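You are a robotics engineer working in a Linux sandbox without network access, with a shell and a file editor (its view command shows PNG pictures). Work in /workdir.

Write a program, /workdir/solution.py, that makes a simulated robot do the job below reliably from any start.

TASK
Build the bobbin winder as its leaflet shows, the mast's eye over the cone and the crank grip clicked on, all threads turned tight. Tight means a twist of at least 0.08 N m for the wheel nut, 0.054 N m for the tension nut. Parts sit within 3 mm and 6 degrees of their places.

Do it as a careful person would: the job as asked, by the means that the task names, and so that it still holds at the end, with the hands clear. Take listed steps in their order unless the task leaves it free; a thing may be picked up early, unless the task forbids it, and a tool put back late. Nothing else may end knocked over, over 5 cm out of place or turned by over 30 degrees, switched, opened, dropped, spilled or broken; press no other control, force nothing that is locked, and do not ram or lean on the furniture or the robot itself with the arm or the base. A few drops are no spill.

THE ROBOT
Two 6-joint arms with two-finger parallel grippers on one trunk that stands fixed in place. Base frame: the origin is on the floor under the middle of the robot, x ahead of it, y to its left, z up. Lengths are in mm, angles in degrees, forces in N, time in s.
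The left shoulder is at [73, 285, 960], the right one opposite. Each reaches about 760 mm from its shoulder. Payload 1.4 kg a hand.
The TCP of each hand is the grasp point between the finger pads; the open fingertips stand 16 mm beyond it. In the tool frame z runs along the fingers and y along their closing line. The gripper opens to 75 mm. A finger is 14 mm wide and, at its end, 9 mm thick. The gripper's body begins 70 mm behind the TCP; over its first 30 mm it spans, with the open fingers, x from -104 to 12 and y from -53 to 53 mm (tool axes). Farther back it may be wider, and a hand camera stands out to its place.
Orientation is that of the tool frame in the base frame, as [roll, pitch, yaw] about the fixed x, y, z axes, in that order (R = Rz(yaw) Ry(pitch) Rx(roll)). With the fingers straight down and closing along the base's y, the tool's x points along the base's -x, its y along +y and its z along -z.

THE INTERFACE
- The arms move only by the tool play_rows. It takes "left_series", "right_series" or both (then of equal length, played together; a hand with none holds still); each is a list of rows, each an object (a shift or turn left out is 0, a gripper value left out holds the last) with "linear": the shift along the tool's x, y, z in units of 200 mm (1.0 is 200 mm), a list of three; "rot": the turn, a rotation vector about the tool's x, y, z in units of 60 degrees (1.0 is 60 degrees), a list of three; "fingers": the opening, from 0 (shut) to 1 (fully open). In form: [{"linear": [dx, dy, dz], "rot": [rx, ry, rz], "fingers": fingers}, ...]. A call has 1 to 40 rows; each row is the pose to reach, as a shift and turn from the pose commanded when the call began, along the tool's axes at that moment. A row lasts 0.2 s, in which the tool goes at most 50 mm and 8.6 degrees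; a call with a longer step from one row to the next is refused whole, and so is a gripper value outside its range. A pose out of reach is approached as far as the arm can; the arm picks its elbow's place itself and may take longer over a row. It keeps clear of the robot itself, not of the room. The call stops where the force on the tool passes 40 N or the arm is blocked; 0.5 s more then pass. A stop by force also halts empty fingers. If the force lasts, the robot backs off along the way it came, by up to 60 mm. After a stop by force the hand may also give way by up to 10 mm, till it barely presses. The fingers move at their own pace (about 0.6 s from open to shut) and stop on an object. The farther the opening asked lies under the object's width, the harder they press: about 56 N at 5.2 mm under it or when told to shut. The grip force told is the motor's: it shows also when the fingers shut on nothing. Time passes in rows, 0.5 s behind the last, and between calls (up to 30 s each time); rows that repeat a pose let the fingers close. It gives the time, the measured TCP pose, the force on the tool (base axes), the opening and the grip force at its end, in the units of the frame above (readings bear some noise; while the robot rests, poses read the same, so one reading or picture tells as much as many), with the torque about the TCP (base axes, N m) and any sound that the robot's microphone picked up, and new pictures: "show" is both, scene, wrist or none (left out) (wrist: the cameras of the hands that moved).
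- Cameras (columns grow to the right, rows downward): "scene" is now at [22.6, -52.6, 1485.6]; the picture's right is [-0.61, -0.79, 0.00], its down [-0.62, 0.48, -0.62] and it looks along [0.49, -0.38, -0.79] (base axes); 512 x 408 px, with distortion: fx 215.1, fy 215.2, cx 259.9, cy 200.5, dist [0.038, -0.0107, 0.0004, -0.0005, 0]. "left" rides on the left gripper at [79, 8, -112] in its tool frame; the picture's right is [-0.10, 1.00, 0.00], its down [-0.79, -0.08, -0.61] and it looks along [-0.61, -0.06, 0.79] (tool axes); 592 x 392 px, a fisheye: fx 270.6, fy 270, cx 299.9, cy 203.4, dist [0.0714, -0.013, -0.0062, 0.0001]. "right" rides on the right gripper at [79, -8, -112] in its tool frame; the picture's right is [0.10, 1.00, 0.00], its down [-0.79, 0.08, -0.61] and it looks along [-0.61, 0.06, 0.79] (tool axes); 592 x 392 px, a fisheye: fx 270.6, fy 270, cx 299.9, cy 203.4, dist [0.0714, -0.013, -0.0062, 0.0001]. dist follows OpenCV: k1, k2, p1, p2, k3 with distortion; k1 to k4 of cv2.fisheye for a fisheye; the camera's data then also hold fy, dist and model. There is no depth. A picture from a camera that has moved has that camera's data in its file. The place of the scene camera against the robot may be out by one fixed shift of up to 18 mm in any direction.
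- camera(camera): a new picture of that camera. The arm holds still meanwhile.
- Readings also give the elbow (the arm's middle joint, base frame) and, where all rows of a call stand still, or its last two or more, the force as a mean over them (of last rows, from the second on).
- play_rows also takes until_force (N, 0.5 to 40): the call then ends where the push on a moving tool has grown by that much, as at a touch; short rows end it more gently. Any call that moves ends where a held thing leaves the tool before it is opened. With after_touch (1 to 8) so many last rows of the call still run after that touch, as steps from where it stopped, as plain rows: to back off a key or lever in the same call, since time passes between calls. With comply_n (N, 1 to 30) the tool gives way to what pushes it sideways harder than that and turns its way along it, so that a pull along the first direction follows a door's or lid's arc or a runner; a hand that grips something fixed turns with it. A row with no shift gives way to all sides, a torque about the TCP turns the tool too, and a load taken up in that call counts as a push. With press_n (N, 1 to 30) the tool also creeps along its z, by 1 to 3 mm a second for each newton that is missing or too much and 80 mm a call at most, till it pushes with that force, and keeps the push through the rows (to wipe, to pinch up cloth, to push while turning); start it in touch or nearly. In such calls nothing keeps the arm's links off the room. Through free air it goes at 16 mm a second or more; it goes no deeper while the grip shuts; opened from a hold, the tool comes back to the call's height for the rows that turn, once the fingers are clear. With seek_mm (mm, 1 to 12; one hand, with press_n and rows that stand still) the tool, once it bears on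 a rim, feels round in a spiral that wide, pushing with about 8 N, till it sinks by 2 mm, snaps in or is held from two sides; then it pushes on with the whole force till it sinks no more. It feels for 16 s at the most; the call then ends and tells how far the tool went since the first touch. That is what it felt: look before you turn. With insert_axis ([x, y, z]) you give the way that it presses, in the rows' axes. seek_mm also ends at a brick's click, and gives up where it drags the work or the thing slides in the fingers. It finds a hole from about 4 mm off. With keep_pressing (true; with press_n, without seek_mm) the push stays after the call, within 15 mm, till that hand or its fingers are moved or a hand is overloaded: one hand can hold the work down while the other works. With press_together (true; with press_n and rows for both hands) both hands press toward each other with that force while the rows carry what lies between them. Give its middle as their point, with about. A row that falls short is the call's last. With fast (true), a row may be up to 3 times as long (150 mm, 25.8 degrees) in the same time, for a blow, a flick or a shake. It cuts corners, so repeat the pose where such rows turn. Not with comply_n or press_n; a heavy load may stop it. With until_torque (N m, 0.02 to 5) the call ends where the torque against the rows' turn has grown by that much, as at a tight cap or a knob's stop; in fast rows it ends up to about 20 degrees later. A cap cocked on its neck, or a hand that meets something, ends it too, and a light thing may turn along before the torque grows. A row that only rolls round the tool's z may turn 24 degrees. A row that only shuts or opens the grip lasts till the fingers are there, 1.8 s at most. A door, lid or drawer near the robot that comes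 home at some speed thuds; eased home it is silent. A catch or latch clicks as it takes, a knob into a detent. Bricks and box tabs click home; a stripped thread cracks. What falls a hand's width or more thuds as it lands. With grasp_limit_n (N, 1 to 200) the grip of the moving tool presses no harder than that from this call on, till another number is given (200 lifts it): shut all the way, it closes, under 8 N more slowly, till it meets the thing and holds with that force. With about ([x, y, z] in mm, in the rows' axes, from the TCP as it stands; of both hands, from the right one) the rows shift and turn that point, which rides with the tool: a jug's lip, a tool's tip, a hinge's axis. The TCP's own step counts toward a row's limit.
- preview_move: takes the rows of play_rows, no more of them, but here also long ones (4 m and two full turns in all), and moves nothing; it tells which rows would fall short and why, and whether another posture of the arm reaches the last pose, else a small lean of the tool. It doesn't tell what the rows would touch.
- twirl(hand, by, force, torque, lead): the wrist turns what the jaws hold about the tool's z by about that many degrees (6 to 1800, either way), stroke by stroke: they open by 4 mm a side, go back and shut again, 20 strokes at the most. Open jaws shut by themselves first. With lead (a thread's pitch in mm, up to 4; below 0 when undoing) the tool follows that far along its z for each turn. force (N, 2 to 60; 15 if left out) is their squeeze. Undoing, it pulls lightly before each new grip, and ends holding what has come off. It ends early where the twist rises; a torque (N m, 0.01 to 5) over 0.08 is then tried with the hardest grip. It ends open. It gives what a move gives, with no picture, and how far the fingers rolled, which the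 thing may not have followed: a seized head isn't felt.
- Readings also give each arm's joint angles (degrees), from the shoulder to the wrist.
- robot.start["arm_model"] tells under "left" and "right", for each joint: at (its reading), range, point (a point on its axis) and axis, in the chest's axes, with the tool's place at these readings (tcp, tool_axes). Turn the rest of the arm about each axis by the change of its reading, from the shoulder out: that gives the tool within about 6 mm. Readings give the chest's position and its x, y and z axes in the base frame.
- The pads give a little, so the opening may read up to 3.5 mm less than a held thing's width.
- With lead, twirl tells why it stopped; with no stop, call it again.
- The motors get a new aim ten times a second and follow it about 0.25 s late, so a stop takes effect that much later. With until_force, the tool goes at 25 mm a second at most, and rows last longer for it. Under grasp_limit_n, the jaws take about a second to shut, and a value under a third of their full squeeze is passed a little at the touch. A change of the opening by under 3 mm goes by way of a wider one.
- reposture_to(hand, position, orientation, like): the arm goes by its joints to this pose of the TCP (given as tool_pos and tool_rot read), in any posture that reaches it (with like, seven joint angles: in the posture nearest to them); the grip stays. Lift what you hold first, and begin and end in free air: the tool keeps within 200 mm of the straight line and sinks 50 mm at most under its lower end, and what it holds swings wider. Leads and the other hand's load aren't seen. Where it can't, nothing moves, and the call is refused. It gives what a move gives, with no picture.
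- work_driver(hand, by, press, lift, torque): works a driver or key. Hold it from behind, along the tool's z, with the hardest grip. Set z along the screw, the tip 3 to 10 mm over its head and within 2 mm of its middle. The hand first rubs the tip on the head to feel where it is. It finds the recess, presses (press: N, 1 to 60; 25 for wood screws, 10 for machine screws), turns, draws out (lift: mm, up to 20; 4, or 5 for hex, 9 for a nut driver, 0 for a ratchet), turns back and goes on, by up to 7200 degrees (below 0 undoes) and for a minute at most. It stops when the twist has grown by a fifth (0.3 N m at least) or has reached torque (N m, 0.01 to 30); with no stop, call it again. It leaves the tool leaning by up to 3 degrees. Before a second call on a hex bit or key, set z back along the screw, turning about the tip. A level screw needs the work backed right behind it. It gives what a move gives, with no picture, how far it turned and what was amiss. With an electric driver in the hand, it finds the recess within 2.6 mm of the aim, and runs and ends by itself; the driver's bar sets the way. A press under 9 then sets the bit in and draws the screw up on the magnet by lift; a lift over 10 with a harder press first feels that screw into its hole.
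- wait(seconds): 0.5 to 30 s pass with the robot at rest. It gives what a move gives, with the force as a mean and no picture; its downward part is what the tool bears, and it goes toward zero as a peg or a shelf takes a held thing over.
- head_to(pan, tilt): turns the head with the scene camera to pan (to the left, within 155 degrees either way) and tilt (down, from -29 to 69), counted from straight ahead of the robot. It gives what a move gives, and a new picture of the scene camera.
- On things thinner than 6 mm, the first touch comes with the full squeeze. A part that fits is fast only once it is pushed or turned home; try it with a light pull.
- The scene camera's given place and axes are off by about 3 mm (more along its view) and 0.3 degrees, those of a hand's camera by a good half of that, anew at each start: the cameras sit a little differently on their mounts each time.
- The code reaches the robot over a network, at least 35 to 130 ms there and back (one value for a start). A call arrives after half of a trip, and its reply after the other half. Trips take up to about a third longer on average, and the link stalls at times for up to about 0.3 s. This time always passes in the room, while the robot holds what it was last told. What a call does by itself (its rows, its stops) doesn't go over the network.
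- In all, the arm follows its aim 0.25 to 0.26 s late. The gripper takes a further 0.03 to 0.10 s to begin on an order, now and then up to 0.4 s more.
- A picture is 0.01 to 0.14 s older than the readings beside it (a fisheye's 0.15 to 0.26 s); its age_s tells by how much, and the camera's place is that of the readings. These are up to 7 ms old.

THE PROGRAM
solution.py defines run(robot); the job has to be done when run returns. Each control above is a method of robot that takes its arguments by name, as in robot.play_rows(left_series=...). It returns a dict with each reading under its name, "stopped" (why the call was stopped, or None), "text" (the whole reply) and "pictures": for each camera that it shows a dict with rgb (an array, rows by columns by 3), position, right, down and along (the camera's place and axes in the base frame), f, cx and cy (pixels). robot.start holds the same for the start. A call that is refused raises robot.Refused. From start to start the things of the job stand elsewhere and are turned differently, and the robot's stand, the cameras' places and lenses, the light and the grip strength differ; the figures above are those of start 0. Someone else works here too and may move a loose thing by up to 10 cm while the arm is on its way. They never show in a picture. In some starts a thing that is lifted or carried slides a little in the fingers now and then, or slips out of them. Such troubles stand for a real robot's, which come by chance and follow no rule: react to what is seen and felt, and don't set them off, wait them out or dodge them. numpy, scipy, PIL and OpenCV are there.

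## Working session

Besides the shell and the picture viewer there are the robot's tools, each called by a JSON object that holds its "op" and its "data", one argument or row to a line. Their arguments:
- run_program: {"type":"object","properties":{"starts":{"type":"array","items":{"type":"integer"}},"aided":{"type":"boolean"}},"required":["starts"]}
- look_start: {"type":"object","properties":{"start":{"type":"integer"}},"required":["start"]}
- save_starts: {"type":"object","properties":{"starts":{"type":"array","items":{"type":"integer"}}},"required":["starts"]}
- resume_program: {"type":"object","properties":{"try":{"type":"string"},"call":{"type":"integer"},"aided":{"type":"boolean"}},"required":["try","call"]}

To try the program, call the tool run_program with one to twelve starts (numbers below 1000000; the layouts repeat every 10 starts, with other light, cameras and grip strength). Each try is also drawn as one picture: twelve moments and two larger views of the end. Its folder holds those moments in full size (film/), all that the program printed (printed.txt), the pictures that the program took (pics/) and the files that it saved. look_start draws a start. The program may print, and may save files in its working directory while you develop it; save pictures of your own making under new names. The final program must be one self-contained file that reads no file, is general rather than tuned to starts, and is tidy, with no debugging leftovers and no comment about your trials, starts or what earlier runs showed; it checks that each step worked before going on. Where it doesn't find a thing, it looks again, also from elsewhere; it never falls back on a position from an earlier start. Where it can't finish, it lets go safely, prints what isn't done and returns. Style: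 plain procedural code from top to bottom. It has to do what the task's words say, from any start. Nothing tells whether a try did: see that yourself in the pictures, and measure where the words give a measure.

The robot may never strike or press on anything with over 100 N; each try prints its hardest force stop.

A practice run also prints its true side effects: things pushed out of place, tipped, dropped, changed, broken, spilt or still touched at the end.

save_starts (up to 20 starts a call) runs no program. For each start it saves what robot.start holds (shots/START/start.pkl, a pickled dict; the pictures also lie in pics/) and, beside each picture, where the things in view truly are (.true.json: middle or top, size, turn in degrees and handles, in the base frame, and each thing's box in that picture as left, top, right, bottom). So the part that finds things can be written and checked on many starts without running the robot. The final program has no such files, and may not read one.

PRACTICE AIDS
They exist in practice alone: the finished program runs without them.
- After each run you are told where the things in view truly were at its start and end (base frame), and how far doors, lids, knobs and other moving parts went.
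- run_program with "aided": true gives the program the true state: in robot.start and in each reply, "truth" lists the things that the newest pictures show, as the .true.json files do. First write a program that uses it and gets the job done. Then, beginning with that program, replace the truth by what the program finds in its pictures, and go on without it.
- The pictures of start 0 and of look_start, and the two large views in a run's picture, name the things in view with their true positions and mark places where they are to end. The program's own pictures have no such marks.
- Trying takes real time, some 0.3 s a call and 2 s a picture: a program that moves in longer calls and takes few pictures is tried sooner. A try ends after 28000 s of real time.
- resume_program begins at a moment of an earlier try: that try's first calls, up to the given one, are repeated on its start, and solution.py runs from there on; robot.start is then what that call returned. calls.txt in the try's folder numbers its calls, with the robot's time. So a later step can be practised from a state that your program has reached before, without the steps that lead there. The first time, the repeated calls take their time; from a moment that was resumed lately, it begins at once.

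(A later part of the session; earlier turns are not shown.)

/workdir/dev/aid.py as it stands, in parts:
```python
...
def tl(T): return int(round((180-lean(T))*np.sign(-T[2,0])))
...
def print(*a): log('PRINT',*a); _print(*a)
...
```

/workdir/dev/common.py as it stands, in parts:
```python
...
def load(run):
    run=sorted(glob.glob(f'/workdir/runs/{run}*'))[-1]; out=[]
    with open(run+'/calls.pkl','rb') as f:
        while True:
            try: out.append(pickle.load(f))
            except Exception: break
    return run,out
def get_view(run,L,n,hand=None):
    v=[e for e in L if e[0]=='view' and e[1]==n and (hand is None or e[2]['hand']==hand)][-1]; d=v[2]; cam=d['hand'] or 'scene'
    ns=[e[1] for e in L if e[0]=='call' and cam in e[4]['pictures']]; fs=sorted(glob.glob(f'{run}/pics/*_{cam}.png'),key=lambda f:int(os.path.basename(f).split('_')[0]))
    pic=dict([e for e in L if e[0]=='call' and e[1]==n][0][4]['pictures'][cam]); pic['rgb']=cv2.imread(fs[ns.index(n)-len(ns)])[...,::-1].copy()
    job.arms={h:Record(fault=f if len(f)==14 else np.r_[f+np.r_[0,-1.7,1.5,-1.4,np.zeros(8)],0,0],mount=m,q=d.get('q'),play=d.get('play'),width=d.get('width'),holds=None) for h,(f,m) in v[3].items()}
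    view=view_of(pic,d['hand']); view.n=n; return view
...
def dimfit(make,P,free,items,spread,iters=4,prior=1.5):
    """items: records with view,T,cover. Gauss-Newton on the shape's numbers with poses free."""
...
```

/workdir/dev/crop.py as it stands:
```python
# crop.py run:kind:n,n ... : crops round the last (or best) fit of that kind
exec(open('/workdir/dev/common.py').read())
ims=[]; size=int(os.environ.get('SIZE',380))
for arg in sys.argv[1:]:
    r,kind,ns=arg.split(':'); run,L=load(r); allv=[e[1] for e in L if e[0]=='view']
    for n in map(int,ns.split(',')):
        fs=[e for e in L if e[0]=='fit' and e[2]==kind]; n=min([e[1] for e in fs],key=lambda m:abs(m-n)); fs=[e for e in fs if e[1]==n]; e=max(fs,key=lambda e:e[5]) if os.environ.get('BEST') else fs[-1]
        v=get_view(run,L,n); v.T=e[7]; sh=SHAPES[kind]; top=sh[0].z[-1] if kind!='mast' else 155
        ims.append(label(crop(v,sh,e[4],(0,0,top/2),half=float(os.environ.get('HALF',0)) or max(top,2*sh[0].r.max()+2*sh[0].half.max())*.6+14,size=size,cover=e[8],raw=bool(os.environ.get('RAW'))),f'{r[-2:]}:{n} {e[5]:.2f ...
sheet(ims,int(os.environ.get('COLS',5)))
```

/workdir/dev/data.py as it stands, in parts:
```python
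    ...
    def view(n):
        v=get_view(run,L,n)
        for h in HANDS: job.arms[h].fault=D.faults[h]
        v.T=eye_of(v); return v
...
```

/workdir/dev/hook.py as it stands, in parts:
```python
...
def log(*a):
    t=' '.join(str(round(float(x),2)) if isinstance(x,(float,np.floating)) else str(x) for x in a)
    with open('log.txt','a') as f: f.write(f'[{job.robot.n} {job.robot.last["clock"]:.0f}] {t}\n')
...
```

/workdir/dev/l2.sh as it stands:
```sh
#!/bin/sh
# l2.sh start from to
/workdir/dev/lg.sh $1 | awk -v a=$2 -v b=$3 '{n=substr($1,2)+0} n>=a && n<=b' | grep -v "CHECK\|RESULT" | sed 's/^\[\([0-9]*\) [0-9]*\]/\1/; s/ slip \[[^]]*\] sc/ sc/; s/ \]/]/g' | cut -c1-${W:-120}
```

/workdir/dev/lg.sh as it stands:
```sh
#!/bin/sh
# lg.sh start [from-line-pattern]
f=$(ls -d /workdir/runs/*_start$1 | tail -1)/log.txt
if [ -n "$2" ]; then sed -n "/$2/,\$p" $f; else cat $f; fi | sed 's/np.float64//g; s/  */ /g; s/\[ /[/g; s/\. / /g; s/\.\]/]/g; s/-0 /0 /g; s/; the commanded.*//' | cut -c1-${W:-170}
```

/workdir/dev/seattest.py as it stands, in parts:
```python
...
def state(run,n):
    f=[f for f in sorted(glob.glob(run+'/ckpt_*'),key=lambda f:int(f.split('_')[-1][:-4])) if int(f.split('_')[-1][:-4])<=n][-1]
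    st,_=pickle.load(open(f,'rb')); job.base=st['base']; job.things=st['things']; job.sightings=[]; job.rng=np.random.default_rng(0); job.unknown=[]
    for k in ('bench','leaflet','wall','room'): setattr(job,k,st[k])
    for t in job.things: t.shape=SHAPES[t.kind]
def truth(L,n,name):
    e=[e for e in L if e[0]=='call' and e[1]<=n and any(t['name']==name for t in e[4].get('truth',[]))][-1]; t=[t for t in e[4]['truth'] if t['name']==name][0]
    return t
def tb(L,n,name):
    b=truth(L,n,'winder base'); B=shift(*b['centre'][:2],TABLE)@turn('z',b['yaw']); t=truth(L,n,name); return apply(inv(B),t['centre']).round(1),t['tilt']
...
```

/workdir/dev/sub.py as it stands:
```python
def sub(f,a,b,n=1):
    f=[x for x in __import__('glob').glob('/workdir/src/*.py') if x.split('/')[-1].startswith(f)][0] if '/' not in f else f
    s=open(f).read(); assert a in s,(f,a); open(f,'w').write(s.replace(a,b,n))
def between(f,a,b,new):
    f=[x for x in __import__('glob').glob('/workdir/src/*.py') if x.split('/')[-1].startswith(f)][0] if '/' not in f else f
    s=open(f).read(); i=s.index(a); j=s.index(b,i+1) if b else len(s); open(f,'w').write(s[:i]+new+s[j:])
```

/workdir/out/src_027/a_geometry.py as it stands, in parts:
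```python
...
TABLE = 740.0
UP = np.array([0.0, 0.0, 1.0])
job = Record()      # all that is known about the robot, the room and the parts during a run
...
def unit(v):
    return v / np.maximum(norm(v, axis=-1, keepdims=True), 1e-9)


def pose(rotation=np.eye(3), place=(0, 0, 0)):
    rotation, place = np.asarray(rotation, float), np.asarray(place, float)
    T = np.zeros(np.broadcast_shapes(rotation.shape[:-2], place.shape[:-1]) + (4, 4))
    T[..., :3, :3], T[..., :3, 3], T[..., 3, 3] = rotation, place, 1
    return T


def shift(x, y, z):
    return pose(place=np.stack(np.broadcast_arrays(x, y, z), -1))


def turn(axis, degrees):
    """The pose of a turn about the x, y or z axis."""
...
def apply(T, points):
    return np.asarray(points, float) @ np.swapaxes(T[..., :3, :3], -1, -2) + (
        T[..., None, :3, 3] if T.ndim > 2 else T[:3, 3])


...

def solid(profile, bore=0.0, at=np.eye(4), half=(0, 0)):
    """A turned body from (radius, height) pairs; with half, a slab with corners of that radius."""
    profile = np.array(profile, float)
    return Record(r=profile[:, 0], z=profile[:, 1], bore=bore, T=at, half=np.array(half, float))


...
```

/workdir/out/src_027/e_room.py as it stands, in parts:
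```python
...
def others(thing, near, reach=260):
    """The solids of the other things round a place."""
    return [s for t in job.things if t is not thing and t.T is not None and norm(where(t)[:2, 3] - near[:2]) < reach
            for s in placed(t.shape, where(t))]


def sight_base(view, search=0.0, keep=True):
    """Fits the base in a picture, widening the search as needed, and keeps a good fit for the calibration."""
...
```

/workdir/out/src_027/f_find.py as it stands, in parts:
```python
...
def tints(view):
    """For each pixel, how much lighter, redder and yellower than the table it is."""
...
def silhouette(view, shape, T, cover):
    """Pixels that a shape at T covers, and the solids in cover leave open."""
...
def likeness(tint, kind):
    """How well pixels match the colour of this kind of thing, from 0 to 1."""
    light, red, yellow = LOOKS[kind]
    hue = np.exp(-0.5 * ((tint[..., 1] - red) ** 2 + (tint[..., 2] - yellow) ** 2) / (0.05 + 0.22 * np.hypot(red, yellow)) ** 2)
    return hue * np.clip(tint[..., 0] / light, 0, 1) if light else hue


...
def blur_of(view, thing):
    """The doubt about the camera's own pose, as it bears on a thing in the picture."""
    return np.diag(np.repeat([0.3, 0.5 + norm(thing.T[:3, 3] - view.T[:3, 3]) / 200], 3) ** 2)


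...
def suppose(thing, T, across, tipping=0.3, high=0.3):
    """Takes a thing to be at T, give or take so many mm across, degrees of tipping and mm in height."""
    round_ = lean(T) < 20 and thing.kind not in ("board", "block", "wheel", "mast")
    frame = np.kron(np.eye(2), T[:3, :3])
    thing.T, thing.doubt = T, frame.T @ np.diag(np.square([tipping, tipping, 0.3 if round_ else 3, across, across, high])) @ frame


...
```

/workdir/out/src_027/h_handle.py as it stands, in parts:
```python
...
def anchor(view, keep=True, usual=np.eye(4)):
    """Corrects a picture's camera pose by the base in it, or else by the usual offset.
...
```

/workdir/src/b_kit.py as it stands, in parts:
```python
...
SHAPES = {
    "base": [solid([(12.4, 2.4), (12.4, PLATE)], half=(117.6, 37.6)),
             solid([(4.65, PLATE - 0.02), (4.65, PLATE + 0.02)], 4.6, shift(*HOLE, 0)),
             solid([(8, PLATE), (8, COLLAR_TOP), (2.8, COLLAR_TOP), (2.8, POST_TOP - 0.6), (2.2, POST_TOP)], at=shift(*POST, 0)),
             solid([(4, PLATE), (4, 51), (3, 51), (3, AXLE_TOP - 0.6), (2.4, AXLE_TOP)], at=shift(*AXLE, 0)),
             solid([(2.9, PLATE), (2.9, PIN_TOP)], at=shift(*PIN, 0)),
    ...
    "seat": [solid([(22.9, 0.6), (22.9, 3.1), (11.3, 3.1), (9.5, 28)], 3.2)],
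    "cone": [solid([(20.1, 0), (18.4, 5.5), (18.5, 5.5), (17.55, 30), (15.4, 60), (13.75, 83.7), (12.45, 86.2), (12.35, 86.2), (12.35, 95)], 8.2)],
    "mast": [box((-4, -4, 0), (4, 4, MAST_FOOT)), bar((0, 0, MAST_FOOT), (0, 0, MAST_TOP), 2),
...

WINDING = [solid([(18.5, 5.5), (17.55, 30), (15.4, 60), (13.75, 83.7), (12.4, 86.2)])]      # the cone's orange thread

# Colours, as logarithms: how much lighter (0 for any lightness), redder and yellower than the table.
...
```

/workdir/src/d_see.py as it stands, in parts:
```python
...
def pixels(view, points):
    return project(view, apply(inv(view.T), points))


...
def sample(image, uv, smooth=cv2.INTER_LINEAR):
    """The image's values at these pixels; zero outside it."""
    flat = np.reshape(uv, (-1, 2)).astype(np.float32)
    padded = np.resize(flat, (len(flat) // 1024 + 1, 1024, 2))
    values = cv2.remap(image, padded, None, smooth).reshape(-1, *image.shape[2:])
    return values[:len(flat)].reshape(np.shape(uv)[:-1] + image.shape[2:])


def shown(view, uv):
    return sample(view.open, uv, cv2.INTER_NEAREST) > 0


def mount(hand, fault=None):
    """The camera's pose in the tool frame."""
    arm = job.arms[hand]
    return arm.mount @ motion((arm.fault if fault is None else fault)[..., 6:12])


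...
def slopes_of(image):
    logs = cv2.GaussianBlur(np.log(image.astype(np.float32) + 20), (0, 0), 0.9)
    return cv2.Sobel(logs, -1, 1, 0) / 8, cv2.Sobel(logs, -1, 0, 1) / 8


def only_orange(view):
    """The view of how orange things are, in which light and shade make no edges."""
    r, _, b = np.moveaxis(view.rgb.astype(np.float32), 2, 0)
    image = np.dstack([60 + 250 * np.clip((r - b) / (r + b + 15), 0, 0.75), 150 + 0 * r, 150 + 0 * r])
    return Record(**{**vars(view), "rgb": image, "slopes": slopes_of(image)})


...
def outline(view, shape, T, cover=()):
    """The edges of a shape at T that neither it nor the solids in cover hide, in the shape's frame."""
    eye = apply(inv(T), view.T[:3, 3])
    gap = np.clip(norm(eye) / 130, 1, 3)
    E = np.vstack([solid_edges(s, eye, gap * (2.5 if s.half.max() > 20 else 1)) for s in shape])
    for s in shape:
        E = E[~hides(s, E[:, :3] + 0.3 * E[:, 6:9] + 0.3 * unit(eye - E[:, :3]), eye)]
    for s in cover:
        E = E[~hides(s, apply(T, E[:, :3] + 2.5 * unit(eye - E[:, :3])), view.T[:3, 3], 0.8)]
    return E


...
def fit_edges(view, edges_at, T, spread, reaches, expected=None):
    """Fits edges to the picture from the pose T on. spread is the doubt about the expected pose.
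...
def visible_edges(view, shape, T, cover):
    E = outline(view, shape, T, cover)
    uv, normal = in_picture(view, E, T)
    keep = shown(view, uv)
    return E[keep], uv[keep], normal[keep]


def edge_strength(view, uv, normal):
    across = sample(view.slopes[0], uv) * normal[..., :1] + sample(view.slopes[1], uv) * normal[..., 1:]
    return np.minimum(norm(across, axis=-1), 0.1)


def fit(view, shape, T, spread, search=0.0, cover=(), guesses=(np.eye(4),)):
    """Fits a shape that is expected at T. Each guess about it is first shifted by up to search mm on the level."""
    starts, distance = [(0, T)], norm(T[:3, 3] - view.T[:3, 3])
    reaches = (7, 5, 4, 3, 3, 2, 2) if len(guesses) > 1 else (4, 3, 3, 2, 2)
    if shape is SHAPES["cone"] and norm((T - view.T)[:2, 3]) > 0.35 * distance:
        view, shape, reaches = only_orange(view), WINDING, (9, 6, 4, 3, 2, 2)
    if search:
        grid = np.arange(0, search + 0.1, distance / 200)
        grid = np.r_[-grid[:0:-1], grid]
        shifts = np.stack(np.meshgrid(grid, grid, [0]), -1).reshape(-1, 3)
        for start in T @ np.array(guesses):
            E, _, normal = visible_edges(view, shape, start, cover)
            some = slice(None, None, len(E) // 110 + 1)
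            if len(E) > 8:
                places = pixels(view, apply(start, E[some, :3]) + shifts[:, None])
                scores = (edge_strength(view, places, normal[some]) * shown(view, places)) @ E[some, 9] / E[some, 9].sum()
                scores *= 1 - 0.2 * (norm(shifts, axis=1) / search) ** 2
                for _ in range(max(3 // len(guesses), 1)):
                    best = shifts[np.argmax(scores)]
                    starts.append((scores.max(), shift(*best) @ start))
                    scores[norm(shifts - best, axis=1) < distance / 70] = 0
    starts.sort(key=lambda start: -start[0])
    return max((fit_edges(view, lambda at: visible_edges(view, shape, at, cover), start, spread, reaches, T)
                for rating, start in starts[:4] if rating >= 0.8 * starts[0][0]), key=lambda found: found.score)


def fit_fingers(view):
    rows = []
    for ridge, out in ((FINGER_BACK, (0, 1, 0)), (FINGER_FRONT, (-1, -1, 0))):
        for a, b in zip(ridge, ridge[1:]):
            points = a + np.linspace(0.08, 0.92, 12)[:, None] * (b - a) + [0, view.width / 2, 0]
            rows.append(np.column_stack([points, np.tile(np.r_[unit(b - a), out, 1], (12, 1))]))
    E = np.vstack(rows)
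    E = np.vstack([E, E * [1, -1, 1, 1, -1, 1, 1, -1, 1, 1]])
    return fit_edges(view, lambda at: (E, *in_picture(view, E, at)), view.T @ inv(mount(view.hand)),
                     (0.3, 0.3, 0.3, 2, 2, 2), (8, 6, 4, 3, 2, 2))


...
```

View /workdir/out/a.png

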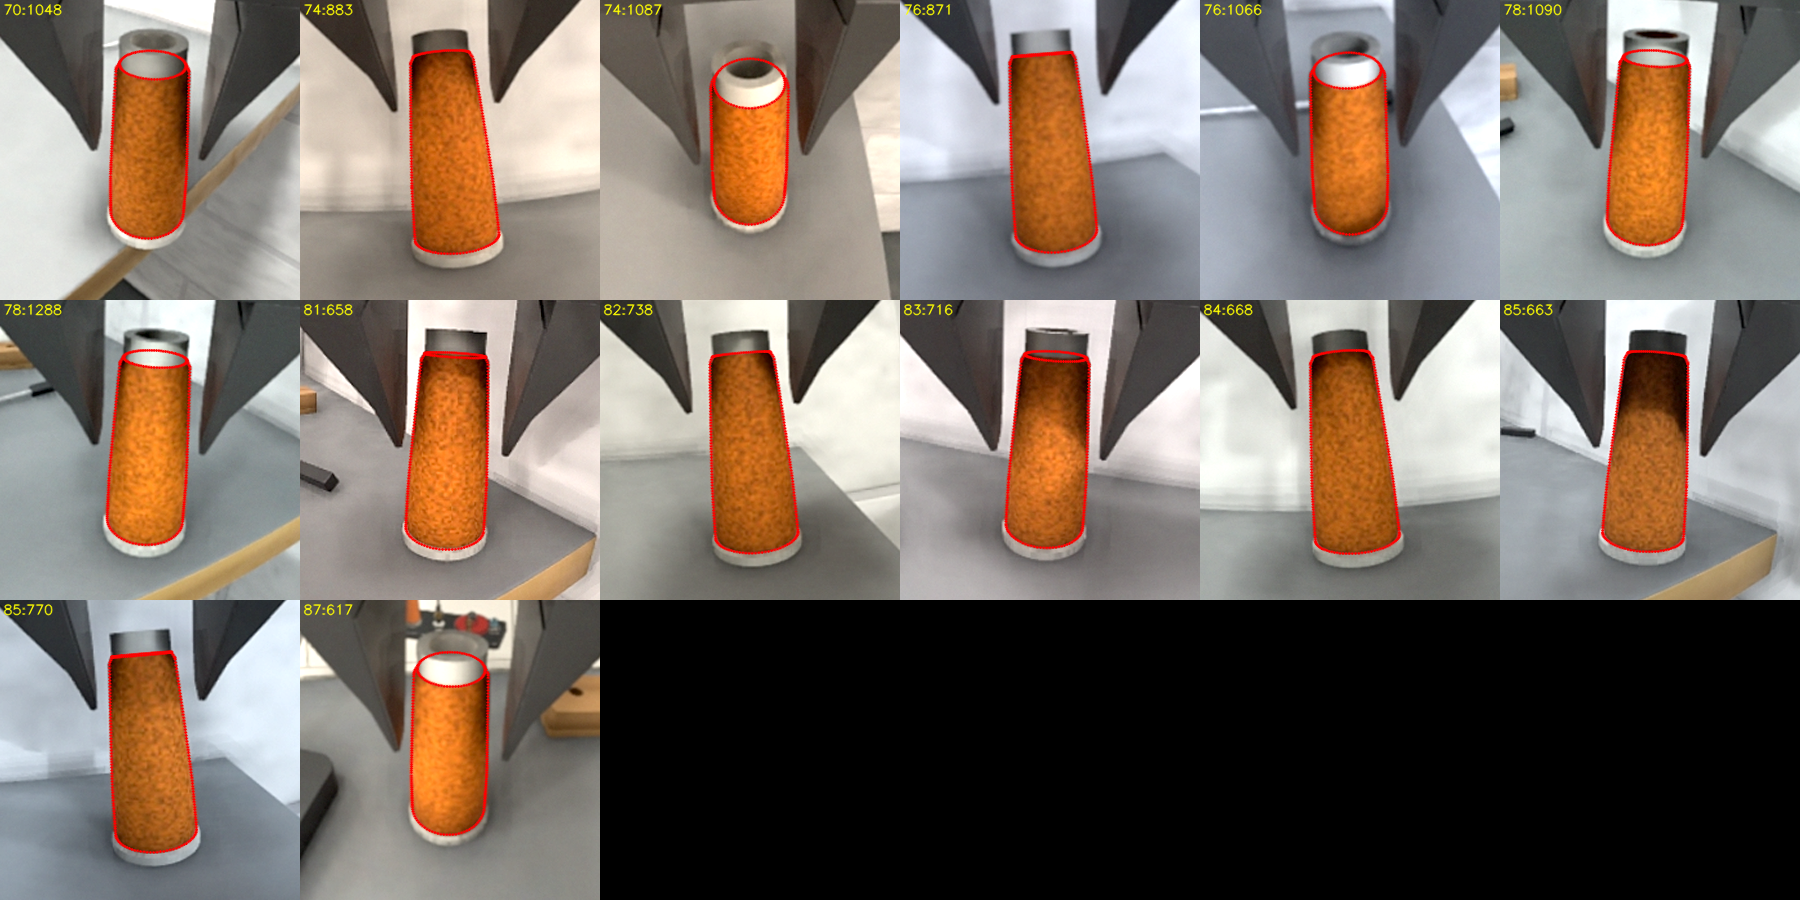

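```bash
cd /workdir; python - <<'E'
exec(open('dev/sub.py').read())
sub('a','''def solid(profile, bore=0.0, at=np.eye(4), half=(0, 0)):''','''def solid(profile, bore=0.0, at=np.eye(4), half=(0, 0), shows=True):''')
sub('a','''half=np.array(half, float))''','''half=np.array(half, float), shows=shows)''')
sub('b','''WINDING = [solid([(18.5, 5.5), (17.55, 30), (15.4, 60), (13.75, 83.7), (12.4, 86.2)])]      # the cone's orange thread
''','''# The cone's orange thread, and the white collar that hides some of it.
WINDING = [solid([(18.5, 5.5), (17.55, 30), (15.4, 60), (13.75, 83.7), (12.4, 86.2)]), solid([(12.3, 86), (12.3, 95)], shows=False)]
''')
sub('d','''else 1)) for s in shape])''','''else 1)) for s in shape if s.shows])''')
E
sed -i 's/for t in job.things: t.shape=SHAPES\[t.kind\]/for t in job.things: t.shape=SHAPES[t.kind]/' dev/seattest.py
cat > dev/conefit2.py <<'E'
exec(open('/workdir/dev/seattest.py').read().split("if __name__")[0])
items=[]
for run in sorted(glob.glob('/workdir/runs/02[4-7]_*')):
    lines=open(run+'/log.txt').read().split('\n')
    if not any('pick cone' in l for l in lines): continue
    run,L=load(run.split('/')[-1]); on=False; k=0
    for l in lines:
        if not l.startswith('['): continue
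        n=int(l[1:].split()[0])
        if 'STEP' in l: on='cone' in l
        if on and ('  near' in l or '  touch' in l or ' seated' in l):
            ns=[e[1] for e in L if e[0]=='view' and e[1]<=n]; n=ns[-1]
            state(run,n); cone=[t for t in job.things if t.kind=='cone'][0]; v=get_view(run,L,n); cone.T=None; b=sight_base(v,keep=False)
            if b.score<.6 or b.count<60: continue
            anchor(v,False); c,tilt=tb(L,n,'winding cone')
            if tilt>1 or abs(c[0]+95)>15: continue
            T=job.base.T@shift(*c)@shift(0,0,-47.5)
            if norm((T-v.T)[:2,3])<.35*norm((T-v.T)[:3,3]): continue
            items.append(Record(view=only_orange(v),T=T,T0=T,cover=(),tag=f'{run[-2:]}:{n}',B=job.base.T))
import pickle; pickle.dump(items,open('/workdir/out/cones.pkl','wb')); print(len(items))
E
python dev/conefit2.py
cat > dev/conefit3.py <<'E'
exec(open('/workdir/dev/common.py').read())
items=pickle.load(open('/workdir/out/cones.pkl','rb'))
make=lambda P:[solid([(P['r1'],P['z1']),(P['ra'],30),(P['rb'],60),(P['r2'],P['z2']-2.5),(P['r3'],P['z2'])]),solid([(12.3,P['z2']-.2),(12.3,95)],shows=False)]
P=dict(r1=18.5,z1=5.5,ra=17.55,rb=15.4,r2=13.75,z2=86.2,r3=12.4)
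def test(P,doubt=(1,1,.1,3,3,3)):
    D={}
    for m in items:
        f=fit_edges(m.view,lambda at:visible_edges(m.view,make(P),at,()),m.T0,doubt,(6,4,3,2,2)); m.T=f.T
        d=apply(f.T,(0,0,47.5))-apply(m.T0,(0,0,47.5)); ray=unit(apply(m.T0,(0,0,47.5))-m.view.T[:3,3]); h=unit(ray*(1,1,0))
        D.setdefault(m.tag[:2],[]).append((d@h,d@np.cross(UP,h),d[2],f.score))
    for k,v in D.items(): print(k,len(v),np.mean(v,0).round(2),np.std(v,0).round(2))
    A=np.vstack(list(D.values())); print('all',A.mean(0),A.std(0))
test(P)
P=dimfit(make,P,list(P),items,(0.5,0.5,.1,.15,.15,.15),iters=5)
test(P)
E
python dev/conefit3.py
```

```text
121
70 9 [ 2.8  -0.04 -1.3   0.7 ] [0.38 0.35 0.32 0.04]
74 30 [ 0.48 -0.25 -0.19  0.64] [0.91 0.43 0.71 0.09]
76 11 [ 0.5  -0.22  0.06  0.57] [0.51 0.36 0.4  0.04]
78 30 [ 1.42 -0.07 -0.54  0.69] [0.44 0.43 0.48 0.03]
81 6 [ 0.95 -0.19 -0.07  0.69] [0.95 0.35 0.39 0.04]
82 3 [0.36 0.04 0.35 0.62] [0.39 0.12 0.28 0.01]
83 6 [ 0.3  -0.33  0.23  0.68] [0.4  0.23 0.26 0.03]
84 7 [ 0.26 -0.    0.75  0.63] [0.52 0.95 0.54 0.06]
85 12 [-0.43 -0.24  0.38  0.65] [0.55 0.32 0.47 0.03]
87 7 [ 1.59 -0.18 -0.13  0.6 ] [0.92 0.16 1.08 0.08]
all [ 0.86 -0.16 -0.18  0.65] [1.04 0.44 0.74 0.07]
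score 0.579 121 {'r1': (18.18, 0.02), 'z1': (5.86, 0.03), 'ra': (17.34, 0.01), 'rb': (15.02, 0.02), 'r2': (13.32, 0.04), 'z2': (86.23, 0.02), 'r3': (12.24, 0.04)}
70 9 [ 1.31 -0.08 -0.3   0.7 ] [0.43 0.35 0.43 0.03]
74 30 [ 0.   -0.26 -0.2   0.66] [0.82 0.43 0.57 0.1 ]
76 11 [-0.21 -0.2  -0.01  0.62] [0.53 0.4  0.41 0.04]
78 30 [ 0.14 -0.08 -0.1   0.71] [0.48 0.43 0.49 0.04]
81 6 [-0.1  -0.22  0.12  0.7 ] [0.95 0.34 0.36 0.05]
82 3 [-0.36  0.1   0.25  0.66] [0.35 0.18 0.3  0.03]
83 6 [-0.74 -0.38  0.41  0.71] [0.38 0.23 0.27 0.03]
84 7 [-0.1  -0.01  0.54  0.66] [0.5  0.97 0.54 0.09]
85 12 [-1.16 -0.19  0.33  0.67] [0.34 0.36 0.28 0.03]
87 7 [ 0.52 -0.24  0.62  0.62] [0.93 0.09 1.26 0.08]
all [-0.03 -0.17  0.03  0.68] [0.84 0.45 0.61 0.07]
```

```bash
cd /workdir; python - <<'E'
exec(open('dev/sub.py').read())
sub('b','''[solid([(18.5, 5.5), (17.55, 30), (15.4, 60), (13.75, 83.7), (12.4, 86.2)]), solid([(12.3, 86), (12.3, 95)], shows=False)]''','''[solid([(18.2, 5.85), (17.35, 30), (15, 60), (13.3, 83.7), (12.25, 86.2)]), solid([(12.25, 86), (12.25, 95)], shows=False)]''')
sub('b','''[solid([(20.1, 0), (18.4, 5.5), (18.5, 5.5), (17.55, 30), (15.4, 60), (13.75, 83.7), (12.45, 86.2), (12.35, 86.2), (12.35, 95)], 8.2)]''','''[solid([(20.1, 0), (18.3, 5.5), (17.45, 30), (15.2, 60), (13.5, 83.7), (12.35, 86.2), (12.35, 95)], 8.2)]''')
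E
python - <<'E'
exec(open('/workdir/dev/common.py').read())
for run in sorted(glob.glob('/workdir/runs/0[12]*')):
    if not os.path.exists(run+'/calls.pkl'): continue
    run,L=load(run.split('/')[-1]); seen={}; odd={}
    for e in L:
        if e[0]=='call':
            for t in e[4].get('truth',[]):
                if t['name'] in ('thread mast',) or 'leaflet' in t['name']: continue
                if t['tilt']>25 and t['name'] not in odd: odd[t['name']]=(e[1],t['tilt'],t['centre'])
    if odd: print(run[-11:],odd)
E
```

```text
025_start72 {'winding cone': (1067, 39, [490.0, 183.0, 911.0])}
025_start74 {'winding cone': (979, 49, [520.0, 181.0, 869.0])}
025_start76 {'winding cone': (839, 43, [213.0, -303.0, 993.0])}
027_start82 {'winding cone': (760, 45, [516.0, 153.0, 865.0])}
027_start85 {'winding cone': (685, 37, [212.0, -305.0, 994.0])}
```

```bash
cd /workdir; cat > dev/pickset.py <<'E'
# collects the looks of every pick that is followed by a measure with the base in view
exec(open('/workdir/dev/seattest.py').read().split("if __name__")[0])
import re,copy
NAMES={'washer':'thrust washer','wheel':'drive wheel','wheel nut':'wheel nut','crank grip':'crank grip','spindle':'winder spindle','tyre':'rubber tyre','bobbin':'plastic bobbin','disc':'tension disc','spring':'tension spring','tension nut':'tension nut','rod':'cone rod','seat':'cone seat','cone':'winding cone'}
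os.makedirs('/workdir/out/picks',exist_ok=True)
for run in sorted(glob.glob('/workdir/runs/'+sys.argv[1])):
    lines=open(run+'/log.txt').read().split('\n'); run,L=load(run.split('/')[-1]); looks=[]; items=[]
    for i,l in enumerate(lines):
        if not l.startswith('['): continue
        n=int(l[1:].split()[0]); m=re.search(r'\]  pick (.*) (left|right) ',l)
        if m: looks=[]; kind=m[1]
        elif 'see ' in l and ' pick ' in l: looks.append(n)
        elif 'laid' in l or 'PRINT' in l: looks=[]
        elif '  near' in l and looks and kind in NAMES:
            state(run,n); part=[t for t in job.things if t.kind==kind and not t.done][0]; e0=[e for e in L if e[0]=='fit' and e[2]==kind and e[1]==looks[0]][0]; part.T=None; ts=[]
            for n2 in [int(x[1:].split()[0]) for x in lines[i:i+8] if '  near' in x or '  touch' in x][:3]:
                v=get_view(run,L,n2); b=sight_base(v,keep=False); anchor(v,False); c=[e for e in L if e[0]=='call' and e[1]==n2][0][4].get('truth',[])
                bs=[t for t in c if t['name']=='winder base']; c=[t for t in c if t['name']==NAMES[kind]]
                if not c or not bs or b.score<.55: continue
                B=shift(*bs[0]['centre'][:2],TABLE)@turn('z',bs[0]['yaw']); t=max(c,key=lambda t:t['centre'][2])
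                if t['tilt']<5: ts.append(apply(inv(v.T)@job.base.T@inv(B),t['centre']))
            if ts:
                pics=[]
                for m in looks:
                    e=[e for e in L if e[0]=='fit' and e[2]==kind and e[1]==m][-1]; w=get_view(run,L,m); w.T=e[7]; del w.slopes; pics.append((w,e[4],e[5]))
                items.append(Record(tag=f'{run[-2:]}:{looks[0]}',kind=kind,true=np.mean(ts,0),tall=t['size'][2],T0=e0[3],pics=pics,job={k:copy.copy(x) for k,x in vars(job).items() if k!='rng'},hand=v.hand))
            looks=[]
    pickle.dump(items,open(f'/workdir/out/picks/{run[-11:]}.pkl','wb')); print(run,len(items),flush=True)
E
time python dev/pickset.py '02[57]_*'
```

```text
/workdir/runs/025_start70 16
/workdir/runs/025_start72 13
/workdir/runs/025_start74 14
/workdir/runs/025_start76 14
/workdir/runs/025_start78 17
/workdir/runs/027_start80 0
/workdir/runs/027_start81 14
/workdir/runs/027_start82 14
/workdir/runs/027_start83 14
/workdir/runs/027_start84 13
/workdir/runs/027_start85 15
/workdir/runs/027_start86 10
/workdir/runs/027_start87 14
/workdir/runs/027_start88 4
/workdir/runs/027_start89 11
real	3m43.478s
user	3m37.510s
sys	0m5.517s
```

```bash
cd /workdir; python - <<'E'
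exec(open('dev/sub.py').read())
between('d','def fit(view,','def fit_fingers','''def fits(view, shape, T, spread, search=0.0, cover=(), guesses=(np.eye(4),)):
    """The likeliest fits of a shape that is expected at T. Each guess about it is first shifted by up to search mm on the level."""
    starts, distance = [(0, T)], norm(T[:3, 3] - view.T[:3, 3])
    reaches = (7, 5, 4, 3, 3, 2, 2) if len(guesses) > 1 else (4, 3, 3, 2, 2)
    if shape is SHAPES["cone"] and norm((T - view.T)[:2, 3]) > 0.35 * distance:
        view, shape, reaches = only_orange(view), WINDING, (9, 6, 4, 3, 2, 2)
    if search:
        grid = np.arange(0, search + 0.1, distance / 200)
        grid = np.r_[-grid[:0:-1], grid]
        shifts = np.stack(np.meshgrid(grid, grid, [0]), -1).reshape(-1, 3)
        for start in T @ np.array(guesses):
            E, _, normal = visible_edges(view, shape, start, cover)
            some = slice(None, None, len(E) // 110 + 1)
            if len(E) > 8:
                places = pixels(view, apply(start, E[some, :3]) + shifts[:, None])
                scores = (edge_strength(view, places, normal[some]) * shown(view, places)) @ E[some, 9] / E[some, 9].sum()
                scores *= 1 - 0.2 * (norm(shifts, axis=1) / search) ** 2
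                for _ in range(max(3 // len(guesses), 1)):
                    best = shifts[np.argmax(scores)]
                    starts.append((scores.max(), shift(*best) @ start))
                    scores[norm(shifts - best, axis=1) < distance / 70] = 0
    starts.sort(key=lambda start: -start[0])
    return [fit_edges(view, lambda at: visible_edges(view, shape, at, cover), start, spread, reaches, T)
            for rating, start in starts[:4] if rating >= 0.8 * starts[0][0]]


def fit(*arguments):
    return max(fits(*arguments), key=lambda found: found.score)


''')
E
grep -n "fit(" src/*.py | grep -v "def \|sight\|fit_" | grep "=" | grep -n "cover=\|search=\|guesses=" ; grep -n "\bfits\b" src/*.py | cut -c1-120
cat > dev/picktest.py <<'E'
exec(open('/workdir/dev/common.py').read())
import collections
items=[m for f in sorted(glob.glob('/workdir/out/picks/*.pkl')) for m in pickle.load(open(f,'rb'))]
def cands(view,part,search):
    cover=others(part,part.T[:3,3]); fs=fits(view,part.shape,part.T,part.doubt+blur_of(view,part),search,cover)
    for f in fs:
        c=silhouette(view,part.shape,f.T,cover); f.colour=likeness(sample(tints(view),c),part.kind).mean() if len(c) else 0.
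        f.off=norm((f.T-part.T)[:2,3])
    return fs
def variant(m,part,search,cum,wc,wd,mix):
    h=m.T0[2,3]; T=m.T0; first=None
    for i,(v,_,_) in enumerate(m.pics):
        start=T if cum or first is None else first
        suppose(part,shift(0,0,h-start[2,3])@start,1.3)
        f=max(cands(v,part,8 if not i else search),key=lambda f:f.score+wc*f.colour-wd*f.off*(i>0))
        if f.score>.42 and (f.colour>.15 or f.score>.55): T=f.T if not i else pose(f.T[:3,:3],(1-mix)*T[:3,3]+mix*f.T[:3,3])
        if first is None: first=T
    return T
V=eval(sys.argv[1]); R=collections.defaultdict(list)
for m in items:
    if len(sys.argv)>2 and m.kind not in sys.argv[2].split(','): continue
    vars(job).update(m.job); part=[t for t in job.things if t.kind==m.kind and t.T is None][0]
    for t in job.things: t.shape=SHAPES[t.kind]
    for v,_,_ in m.pics: v.slopes=slopes_of(v.rgb)
    v=m.pics[-1][0]; y=(v.T@inv(mount(m.hand)))[:3,1]; errs=[]
    for T in [m.pics[-1][1]]+[variant(m,part,*k) for k in V]:
        d=apply(T,(0,0,m.tall/2))-apply(v.T,m.true); d-=y*(d@y); errs.append(norm(d))
    R[m.kind].append(errs)
    if max(errs)>3.2: print(m.tag,m.kind,np.round(errs,1))
    for v,_,_ in m.pics: del v.slopes; vars(v).pop('tints',None)
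for k,v in R.items(): print(f'{k:12s}',len(v),np.sqrt(np.mean(np.square(v),0)).round(2))
print('all',np.sqrt(np.mean(np.square(np.vstack(list(R.values()))),0)).round(2))
E
time python dev/picktest.py '[(3,1,0,0,1),(3,1,.4,0,1),(3,0,.4,.02,1),(0,0,0,0,1),(3,0,.4,.02,.6),(0,0,0,0,0)]'
```

```text
src/a_geometry.py:4:their outlines, and the same fits calibrate the soft arms. Lengths are in mm; poses are 4 x 4
src/d_see.py:249:def fits(view, shape, T, spread, search=0.0, cover=(), guesses=(np.eye(4),)):
src/d_see.py:250:    """The likeliest fits of a shape that is expected at T. Each guess about it is first shifted by up 
src/d_see.py:276:    return max(fits(*arguments), key=lambda found: found.score)
src/f_find.py:140:    fits = [sight(view, thing, search) for view in best_views(views, middle_of(thing), 3)]
src/f_find.py:141:    return Record(rating=sum(found.score + 0.25 * found.colour for found in fits) * 1.1 / (len(fits) +
src/h_handle.py:120:    fits = [fit(view, rod.shape, rod_pose() @ turn("z", way) @ turn("y", angle), (1.2, 1.2, 0.1, 0.4
src/h_handle.py:122:    found = max(fits, key=lambda f: f.score - 0.012 * lean(inv(rod_pose()) @ f.T))
src/h_handle.py:146:    fits = [fit(view, part.shape, T @ shift(*share * likely) @ part.grasped, doubt, 0, cover) for sh
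src/h_handle.py:147:    found = fits[np.argmax([f.score for f in fits] - 0.04 * abs(shares))]
src/h_handle.py:151:        fits = [fit(view, part.shape, shift(0, 0, -down) @ pads @ turn("y", angle) @ inv(pads) @ T @
src/h_handle.py:153:        again = fits[np.argmax([f.score for f in fits] - abs(np.array(slips)) @ (0.004, 0.004))]
src/h_handle.py:538:        fits = [fit(views[-1], part.shape, part.T @ shift(0, 0, rise), doubt, 0, cover) for rise in 
src/h_handle.py:539:        scores = scores + np.array([found.score * (found.count > 15) for found in fits])
src/h_handle.py:540:        if scores[0] > 0.42 * count and scores[0] > scores.max() - 0.12 * count and norm((fits[0].T 
src/h_handle.py:541:            set_seat(part, fits[0].T)
src/h_handle.py:544:        set_seat(part, fits[np.argmax(scores)].T)
70:83 wheel [4.  5.  5.  5.1 3.  4.7 3. ]
70:535 seat [2.6 3.1 3.1 3.1 3.2 2.2 1.1]
70:934 seat [3.8 4.3 4.3 4.3 4.5 3.6 2.5]
72:356 disc [3.3 2.5 2.5 2.4 2.5 2.4 2.5]
72:385 disc [3.4 2.5 2.5 2.5 2.6 2.4 2.1]
72:921 rod [5.8 4.8 4.8 4.9 4.2 4.7 4.2]
72:957 seat [3.3 3.3 3.3 3.3 3.6 3.2 3.6]
74:278 spindle [6.4 3.3 3.3 3.  2.3 3.2 2.7]
74:552 disc [3.6 2.1 2.1 2.1 1.4 1.8 1.2]
74:808 rod [4.5 6.1 6.1 6.3 6.3 6.2 5.6]
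76:295 tyre [3.5 2.8 2.8 2.8 2.7 2.7 2.5]
76:354 disc [6.3 4.4 4.4 4.4 3.5 4.2 3.5]
76:860 cone [6.2 5.6 5.6 5.6 5.6 5.5 5. ]
78:602 rod [1.8 3.3 3.3 3.7 3.2 3.5 3.4]
81:289 spindle [5.  1.4 1.4 1.8 1.4 1.4 0.8]
81:414 disc [3.5 3.5 3.5 3.4 3.5 3.5 3.1]
81:649 cone [1.3 2.  2.  2.1 3.5 2.1 2.8]
82:112 wheel [3.9 3.9 3.9 3.9 3.4 3.8 3.8]
82:405 disc [5.1 4.5 4.5 4.9 4.8 4.6 4. ]
82:652 rod [7.4 7.7 7.7 7.9 7.2 7.7 7.2]
82:733 cone [5.6 0.9 0.9 0.9 0.9 1.  1.7]
83:255 spindle [3.8 3.7 3.7 3.7 3.7 3.8 4. ]
83:281 tyre [3.3 3.2 3.2 3.2 3.2 3.2 3.3]
83:708 cone [4.2 2.  2.  2.2 2.2 2.1 1.9]
84:472 spring [5.8 3.  3.7 2.6 2.9 2.4 2. ]
85:657 cone [6.1 1.1 1.1 1.1 1.1 0.9 1.4]
86:128 wheel [3.5 3.6 3.6 3.4 2.6 3.1 2.6]
86:313 tyre [3.3 3.4 3.4 3.1 3.1 3.1 2.7]
86:446 spring [9.1 4.6 4.6 4.4 3.3 4.3 3.5]
87:250 spindle [3.8 3.7 3.7 3.4 1.8 3.2 1.8]
87:289 tyre [4.4 4.4 4.4 4.4 4.4 4.2 4. ]
89:449 spring [4.6 4.1 4.1 4.1 4.1 4.3 4.6]
washer       14 [1.35 1.28 1.28 1.18 1.2  1.17 1.1 ]
wheel        14 [2.04 2.27 2.27 2.26 1.76 2.11 1.8 ]
wheel nut    14 [1.71 1.65 1.65 1.64 1.64 1.63 1.72]
crank grip   14 [1.16 1.17 1.17 1.25 1.31 1.21 1.35]
spindle      13 [3.24 2.35 2.35 2.24 2.06 2.23 2.09]
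tyre         13 [2.78 2.71 2.71 2.69 2.51 2.65 2.59]
bobbin       12 [1.32 1.33 1.33 1.32 1.25 1.27 1.25]
disc         26 [2.6  2.11 2.11 2.14 2.11 2.05 1.94]
spring       13 [3.55 2.4  2.5  2.29 2.24 2.21 2.27]
tension nut  12 [1.32 1.34 1.37 1.34 1.27 1.26 1.29]
rod          11 [3.64 3.86 3.86 3.94 3.73 3.85 3.6 ]
seat         14 [1.79 2.02 2.02 1.98 2.11 1.74 1.68]
cone         13 [3.33 2.14 2.14 2.19 2.33 2.13 2.18]
all [2.45 2.13 2.14 2.13 2.05 2.05 1.98]
real	3m38.169s
user	3m35.968s
sys	0m2.208s
```

```bash
cd /workdir; cat > dev/picktest2.py <<'E'
exec(open('/workdir/dev/picktest.py').read().split("V=eval")[0])
R=collections.defaultdict(list)
for m in items:
    vars(job).update(m.job); part=[t for t in job.things if t.kind==m.kind and t.T is None][0]
    for t in job.things: t.shape=SHAPES[t.kind]
    for v,_,_ in m.pics: v.slopes=slopes_of(v.rgb)
    v=m.pics[-1][0]; tl=v.T@inv(mount(m.hand)); y=tl[:3,1]; h=unit(np.cross(UP,y)); h*=np.sign(h@(m.T0-v.T)[:3,3]); row=[]
    for k in ((0,0,0,0,0),(0,0,0,0,.5)):
        T=variant(m,part,*k); d=apply(T,(0,0,m.tall/2))-apply(v.T,m.true); row+=[d@h,d[2],d@y]
    R[m.kind].append(row)
    for v,_,_ in m.pics: del v.slopes; vars(v).pop('tints',None)
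for k,v in R.items(): print(f'{k:12s}',len(v),np.mean(v,0).round(1),np.std(v,0).round(1))
E
python dev/picktest2.py
```

```text
washer       14 [-0.1 -0.  -0.5 -0.4 -0.1 -0.3] [1.  0.5 1.2 1.  0.5 1. ]
wheel        14 [-0.6 -0.3 -0.7 -0.7 -0.4 -0.6] [1.  1.3 1.2 0.9 1.2 1.1]
wheel nut    14 [ 0.1 -1.2  0.   0.1 -1.2  0.1] [0.9 0.8 0.8 0.9 0.7 0.8]
crank grip   14 [ 0.5 -0.4 -0.7  0.3 -0.6 -0.7] [0.9 0.9 1.3 0.8 0.7 1.3]
spindle      13 [ 0.  -1.  -0.1  0.  -1.2 -0.1] [1.5 1.1 1.4 1.5 0.9 1.3]
tyre         13 [ 1.4 -2.  -0.4  1.3 -1.9 -0.3] [0.7 0.6 0.7 0.8 0.6 0.7]
bobbin       12 [ 0.  -0.2 -0.3 -0.  -0.3 -0.2] [0.9 0.9 0.9 0.7 0.9 0.9]
disc         26 [-1.4  0.7 -0.1 -1.5  0.2  0.1] [1.  0.6 1.  1.  0.8 1. ]
spring       13 [-0.2 -0.8 -0.6 -0.2 -0.9 -0.6] [1.6 1.4 0.9 1.7 1.2 0.8]
tension nut  12 [ 0.3 -0.6 -0.6  0.3 -0.5 -0.7] [0.9 0.5 1.8 0.9 0.6 1.7]
rod          11 [-1.9 -0.8 -1.5 -1.8 -0.8 -1.3] [1.6 2.5 1.5 1.5 2.6 1.6]
seat         14 [ 0.6 -0.  -0.7  0.8 -0.3 -0.6] [1.4 0.8 1.9 1.4 0.9 1.8]
cone         13 [ 1.  -0.1 -1.   0.5 -0.2 -0.3] [1.  1.7 1.  1.3 1.7 1. ]
```

```bash
cd /workdir; cat > dev/picktest3.py <<'E'
exec(open('/workdir/dev/picktest.py').read().split("V=eval")[0])
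R=collections.defaultdict(list)
for m in items:
    vars(job).update(m.job); part=[t for t in job.things if t.kind==m.kind and t.T is None][0]
    for t in job.things: t.shape=SHAPES[t.kind]
    for v,_,_ in m.pics: v.slopes=slopes_of(v.rgb)
    v=m.pics[-1][0]; tl=v.T@inv(mount(m.hand)); y=tl[:3,1]; h=unit(np.cross(UP,y)); h*=np.sign(h@(m.T0-v.T)[:3,3]); row=[]
    for sz in (0.6,0.25,0.03):
        blur_of=lambda view,thing:np.diag(np.square([.3,.3,.3,1.3,1.3,sz]))
        _s=suppose
        def suppose(t,T,a): _s(t,T,a,.3,.01)
        T=variant(m,part,0,0,0,0,.5); d=apply(T,(0,0,m.tall/2))-apply(v.T,m.true); row+=[d@h,d[2]]; suppose=_s
    R[m.kind].append(row)
    for v,_,_ in m.pics: del v.slopes; vars(v).pop('tints',None)
for k,v in R.items(): print(f'{k:12s}',len(v),np.mean(v,0).round(1),np.std(v,0).round(1))
print(np.sqrt(np.mean(np.square(np.vstack(list(R.values()))),0)))
E
python dev/picktest3.py
```

```text
washer       14 [ 0.2 -0.5  0.5 -0.7  0.6 -0.8] [0.9 0.5 0.9 0.5 0.9 0.5]
wheel        14 [-0.6 -0.5 -0.3 -0.7 -0.1 -0.9] [1.  1.3 1.4 1.4 1.9 1.6]
wheel nut    14 [ 0.1 -1.1  0.1 -1.1  0.1 -1.1] [1.  0.7 1.  0.8 1.  0.8]
crank grip   14 [ 0.6 -0.8  0.7 -0.9  0.7 -0.9] [0.9 0.7 0.9 0.8 0.9 0.8]
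spindle      13 [-0.1 -0.9 -0.1 -0.8 -0.1 -0.8] [1.  0.8 0.9 0.9 0.9 0.9]
tyre         13 [ 1.1 -1.6  0.9 -1.4  0.8 -1.4] [0.8 0.6 1.  0.7 1.  0.7]
bobbin       12 [ 0.5 -0.7  0.8 -0.9  0.9 -0.9] [1.2 1.  1.4 1.  1.6 1. ]
disc         26 [-0.3 -1.   0.1 -1.3  0.2 -1.4] [1.1 0.7 1.1 0.7 1.1 0.7]
spring       13 [-0.  -0.8 -0.2 -0.8 -0.  -0.8] [1.7 1.1 1.8 1.1 1.9 1.1]
tension nut  12 [ 0.5 -0.8  0.5 -0.9  0.5 -1. ] [0.9 0.6 1.1 0.8 1.1 0.8]
rod          11 [-2.  -0.6 -2.1 -0.5 -2.1 -0.5] [1.4 2.7 1.4 2.8 1.4 2.8]
seat         14 [ 1.2 -0.8  1.5 -1.1  1.6 -1.2] [1.5 0.9 1.8 1.  1.9 1. ]
cone         13 [ 0.7 -0.5  0.9 -0.6  0.9 -0.6] [1.4 1.6 1.6 1.6 1.7 1.5]
[1.39 1.41 1.53 1.5  1.62 1.55]
```

```bash
cd /workdir; python - <<'E'
exec(open('dev/sub.py').read())
sub('d','''def fits(view, shape, T, spread, search=0.0, cover=(), guesses=(np.eye(4),)):
    """The likeliest fits of a shape that is expected at T. Each guess about it is first shifted by up to search mm on the level."""''','''def fit(view, shape, T, spread, search=0.0, cover=(), guesses=(np.eye(4),)):
    """Fits a shape that is expected at T. Each guess about it is first shifted by up to search mm on the level."""''')
sub('d','''    return [fit_edges(view, lambda at: visible_edges(view, shape, at, cover), start, spread, reaches, T)
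            for rating, start in starts[:4] if rating >= 0.8 * starts[0][0]]


def fit(*arguments):
    return max(fits(*arguments), key=lambda found: found.score)
''','''    return max((fit_edges(view, lambda at: visible_edges(view, shape, at, cover), start, spread, reaches, T)
                for rating, start in starts[:4] if rating >= 0.8 * starts[0][0]), key=lambda found: found.score)
''')
E
W=150 dev/l2.sh 89 582 652; grep "find " runs/027_start89/log.txt | head -17; python - <<'E'
exec(open('/workdir/dev/seattest.py').read().split("if __name__")[0])
run,L=load('027_start89'); print(truth(L,600,'cone rod'),truth(L,600,'thread mast'),[t for e in L if e[0]=='call' and e[1]<600 for t in e[4].get('truth',[]) if 'block' in t['name']][-1])
E
BEST=1 SIZE=420 HALF=75 COLS=4 python dev/crop.py 027_start89:rod:72,76,78,585,590,600,610,616
```

```text
582 seated True 1 seen [0 -0.1 0] true [-0.5 -0.5 0 0]
582 STEP rod 0
582 FIND AGAIN rod
606 takeover moved [-0.1 -0.4 1 -0.6 0.1 0.1] 3.8
610 find block True 8 [-565.3 -51.8 -53.9 90]
616 find rod False 10 
616 PRINT Trying the rod again: the rod was not found
622 STEP rod 1
622 FIND AGAIN rod
642 find block True 6 [-56.6 -14.3 -54 90]
650 find rod False 8 
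650 PRINT Trying the rod again: the rod was not found
[65 103]  find wheel True 8 [-0.1 -0.8 -0.1  0. ]
[65 103]  find cone True 8 [ 0.1 -1.1  0.4  0. ]
[65 103]  find board True 8 [-326.1 -173.2  -54.    90. ]
[65 103]  find block True 8 [-55.7 -15.6 -54.   90. ]
[73 129]  find rod False 10 
[73 129]  find washer True 10 [-3.2 -2.7 -0.5  0. ]
[73 129]  find disc True 10 [-0.5 -0.4 -0.5  0. ]
[73 129]  find disc True 10 [-0.9 -0.8 -0.5  0. ]
[73 129]  find seat True 10 [ 1.1 -1.   0.   0. ]
[73 129]  find crank grip True 10 [-2.7 -1.7 -0.   0. ]
[73 129]  find bobbin True 10 [ 0.3 -0.2  0.   0. ]
[73 129]  find tension nut True 10 [-0.3 -1.1  0.   0. ]
[73 129]  find tyre True 10 [-0.9 -2.9 -0.4  0. ]
[73 129]  find wheel nut True 10 [-1.7 -1.6 -0.5  0. ]
[73 129]  find mast True 10 [ 0.7 -1.8 -1.7 90. ]
[73 129]  find spindle True 10 [-0.9 -0.9 -0.5  0. ]
[78 154]  find spring True 11 [-0.  -0.6  0.   0. ]
{'name': 'cone rod', 'centre': [663.0, 25.0, 789.0], 'size': [9.0, 9.0, 85.0], 'yaw': -50.0, 'tilt': 8, 'foot_top_z': [746.0, 831.0]} {'name': 'thread mast', 'centre': [734.0, -23.0, 765.0], 'size': [66.0, 49.0, 158.0], 'yaw': 39.0, 'tilt': 90, 'foot_top_z': [740.0, 790.0]} {'name': 'rod block', 'centre': [685.0, 5.0, 751.0], 'size': [94.0, 44.0, 22.0], 'yaw': -47.0, 'tilt': 0, 'foot_top_z': [740.0, 762.0]}
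```

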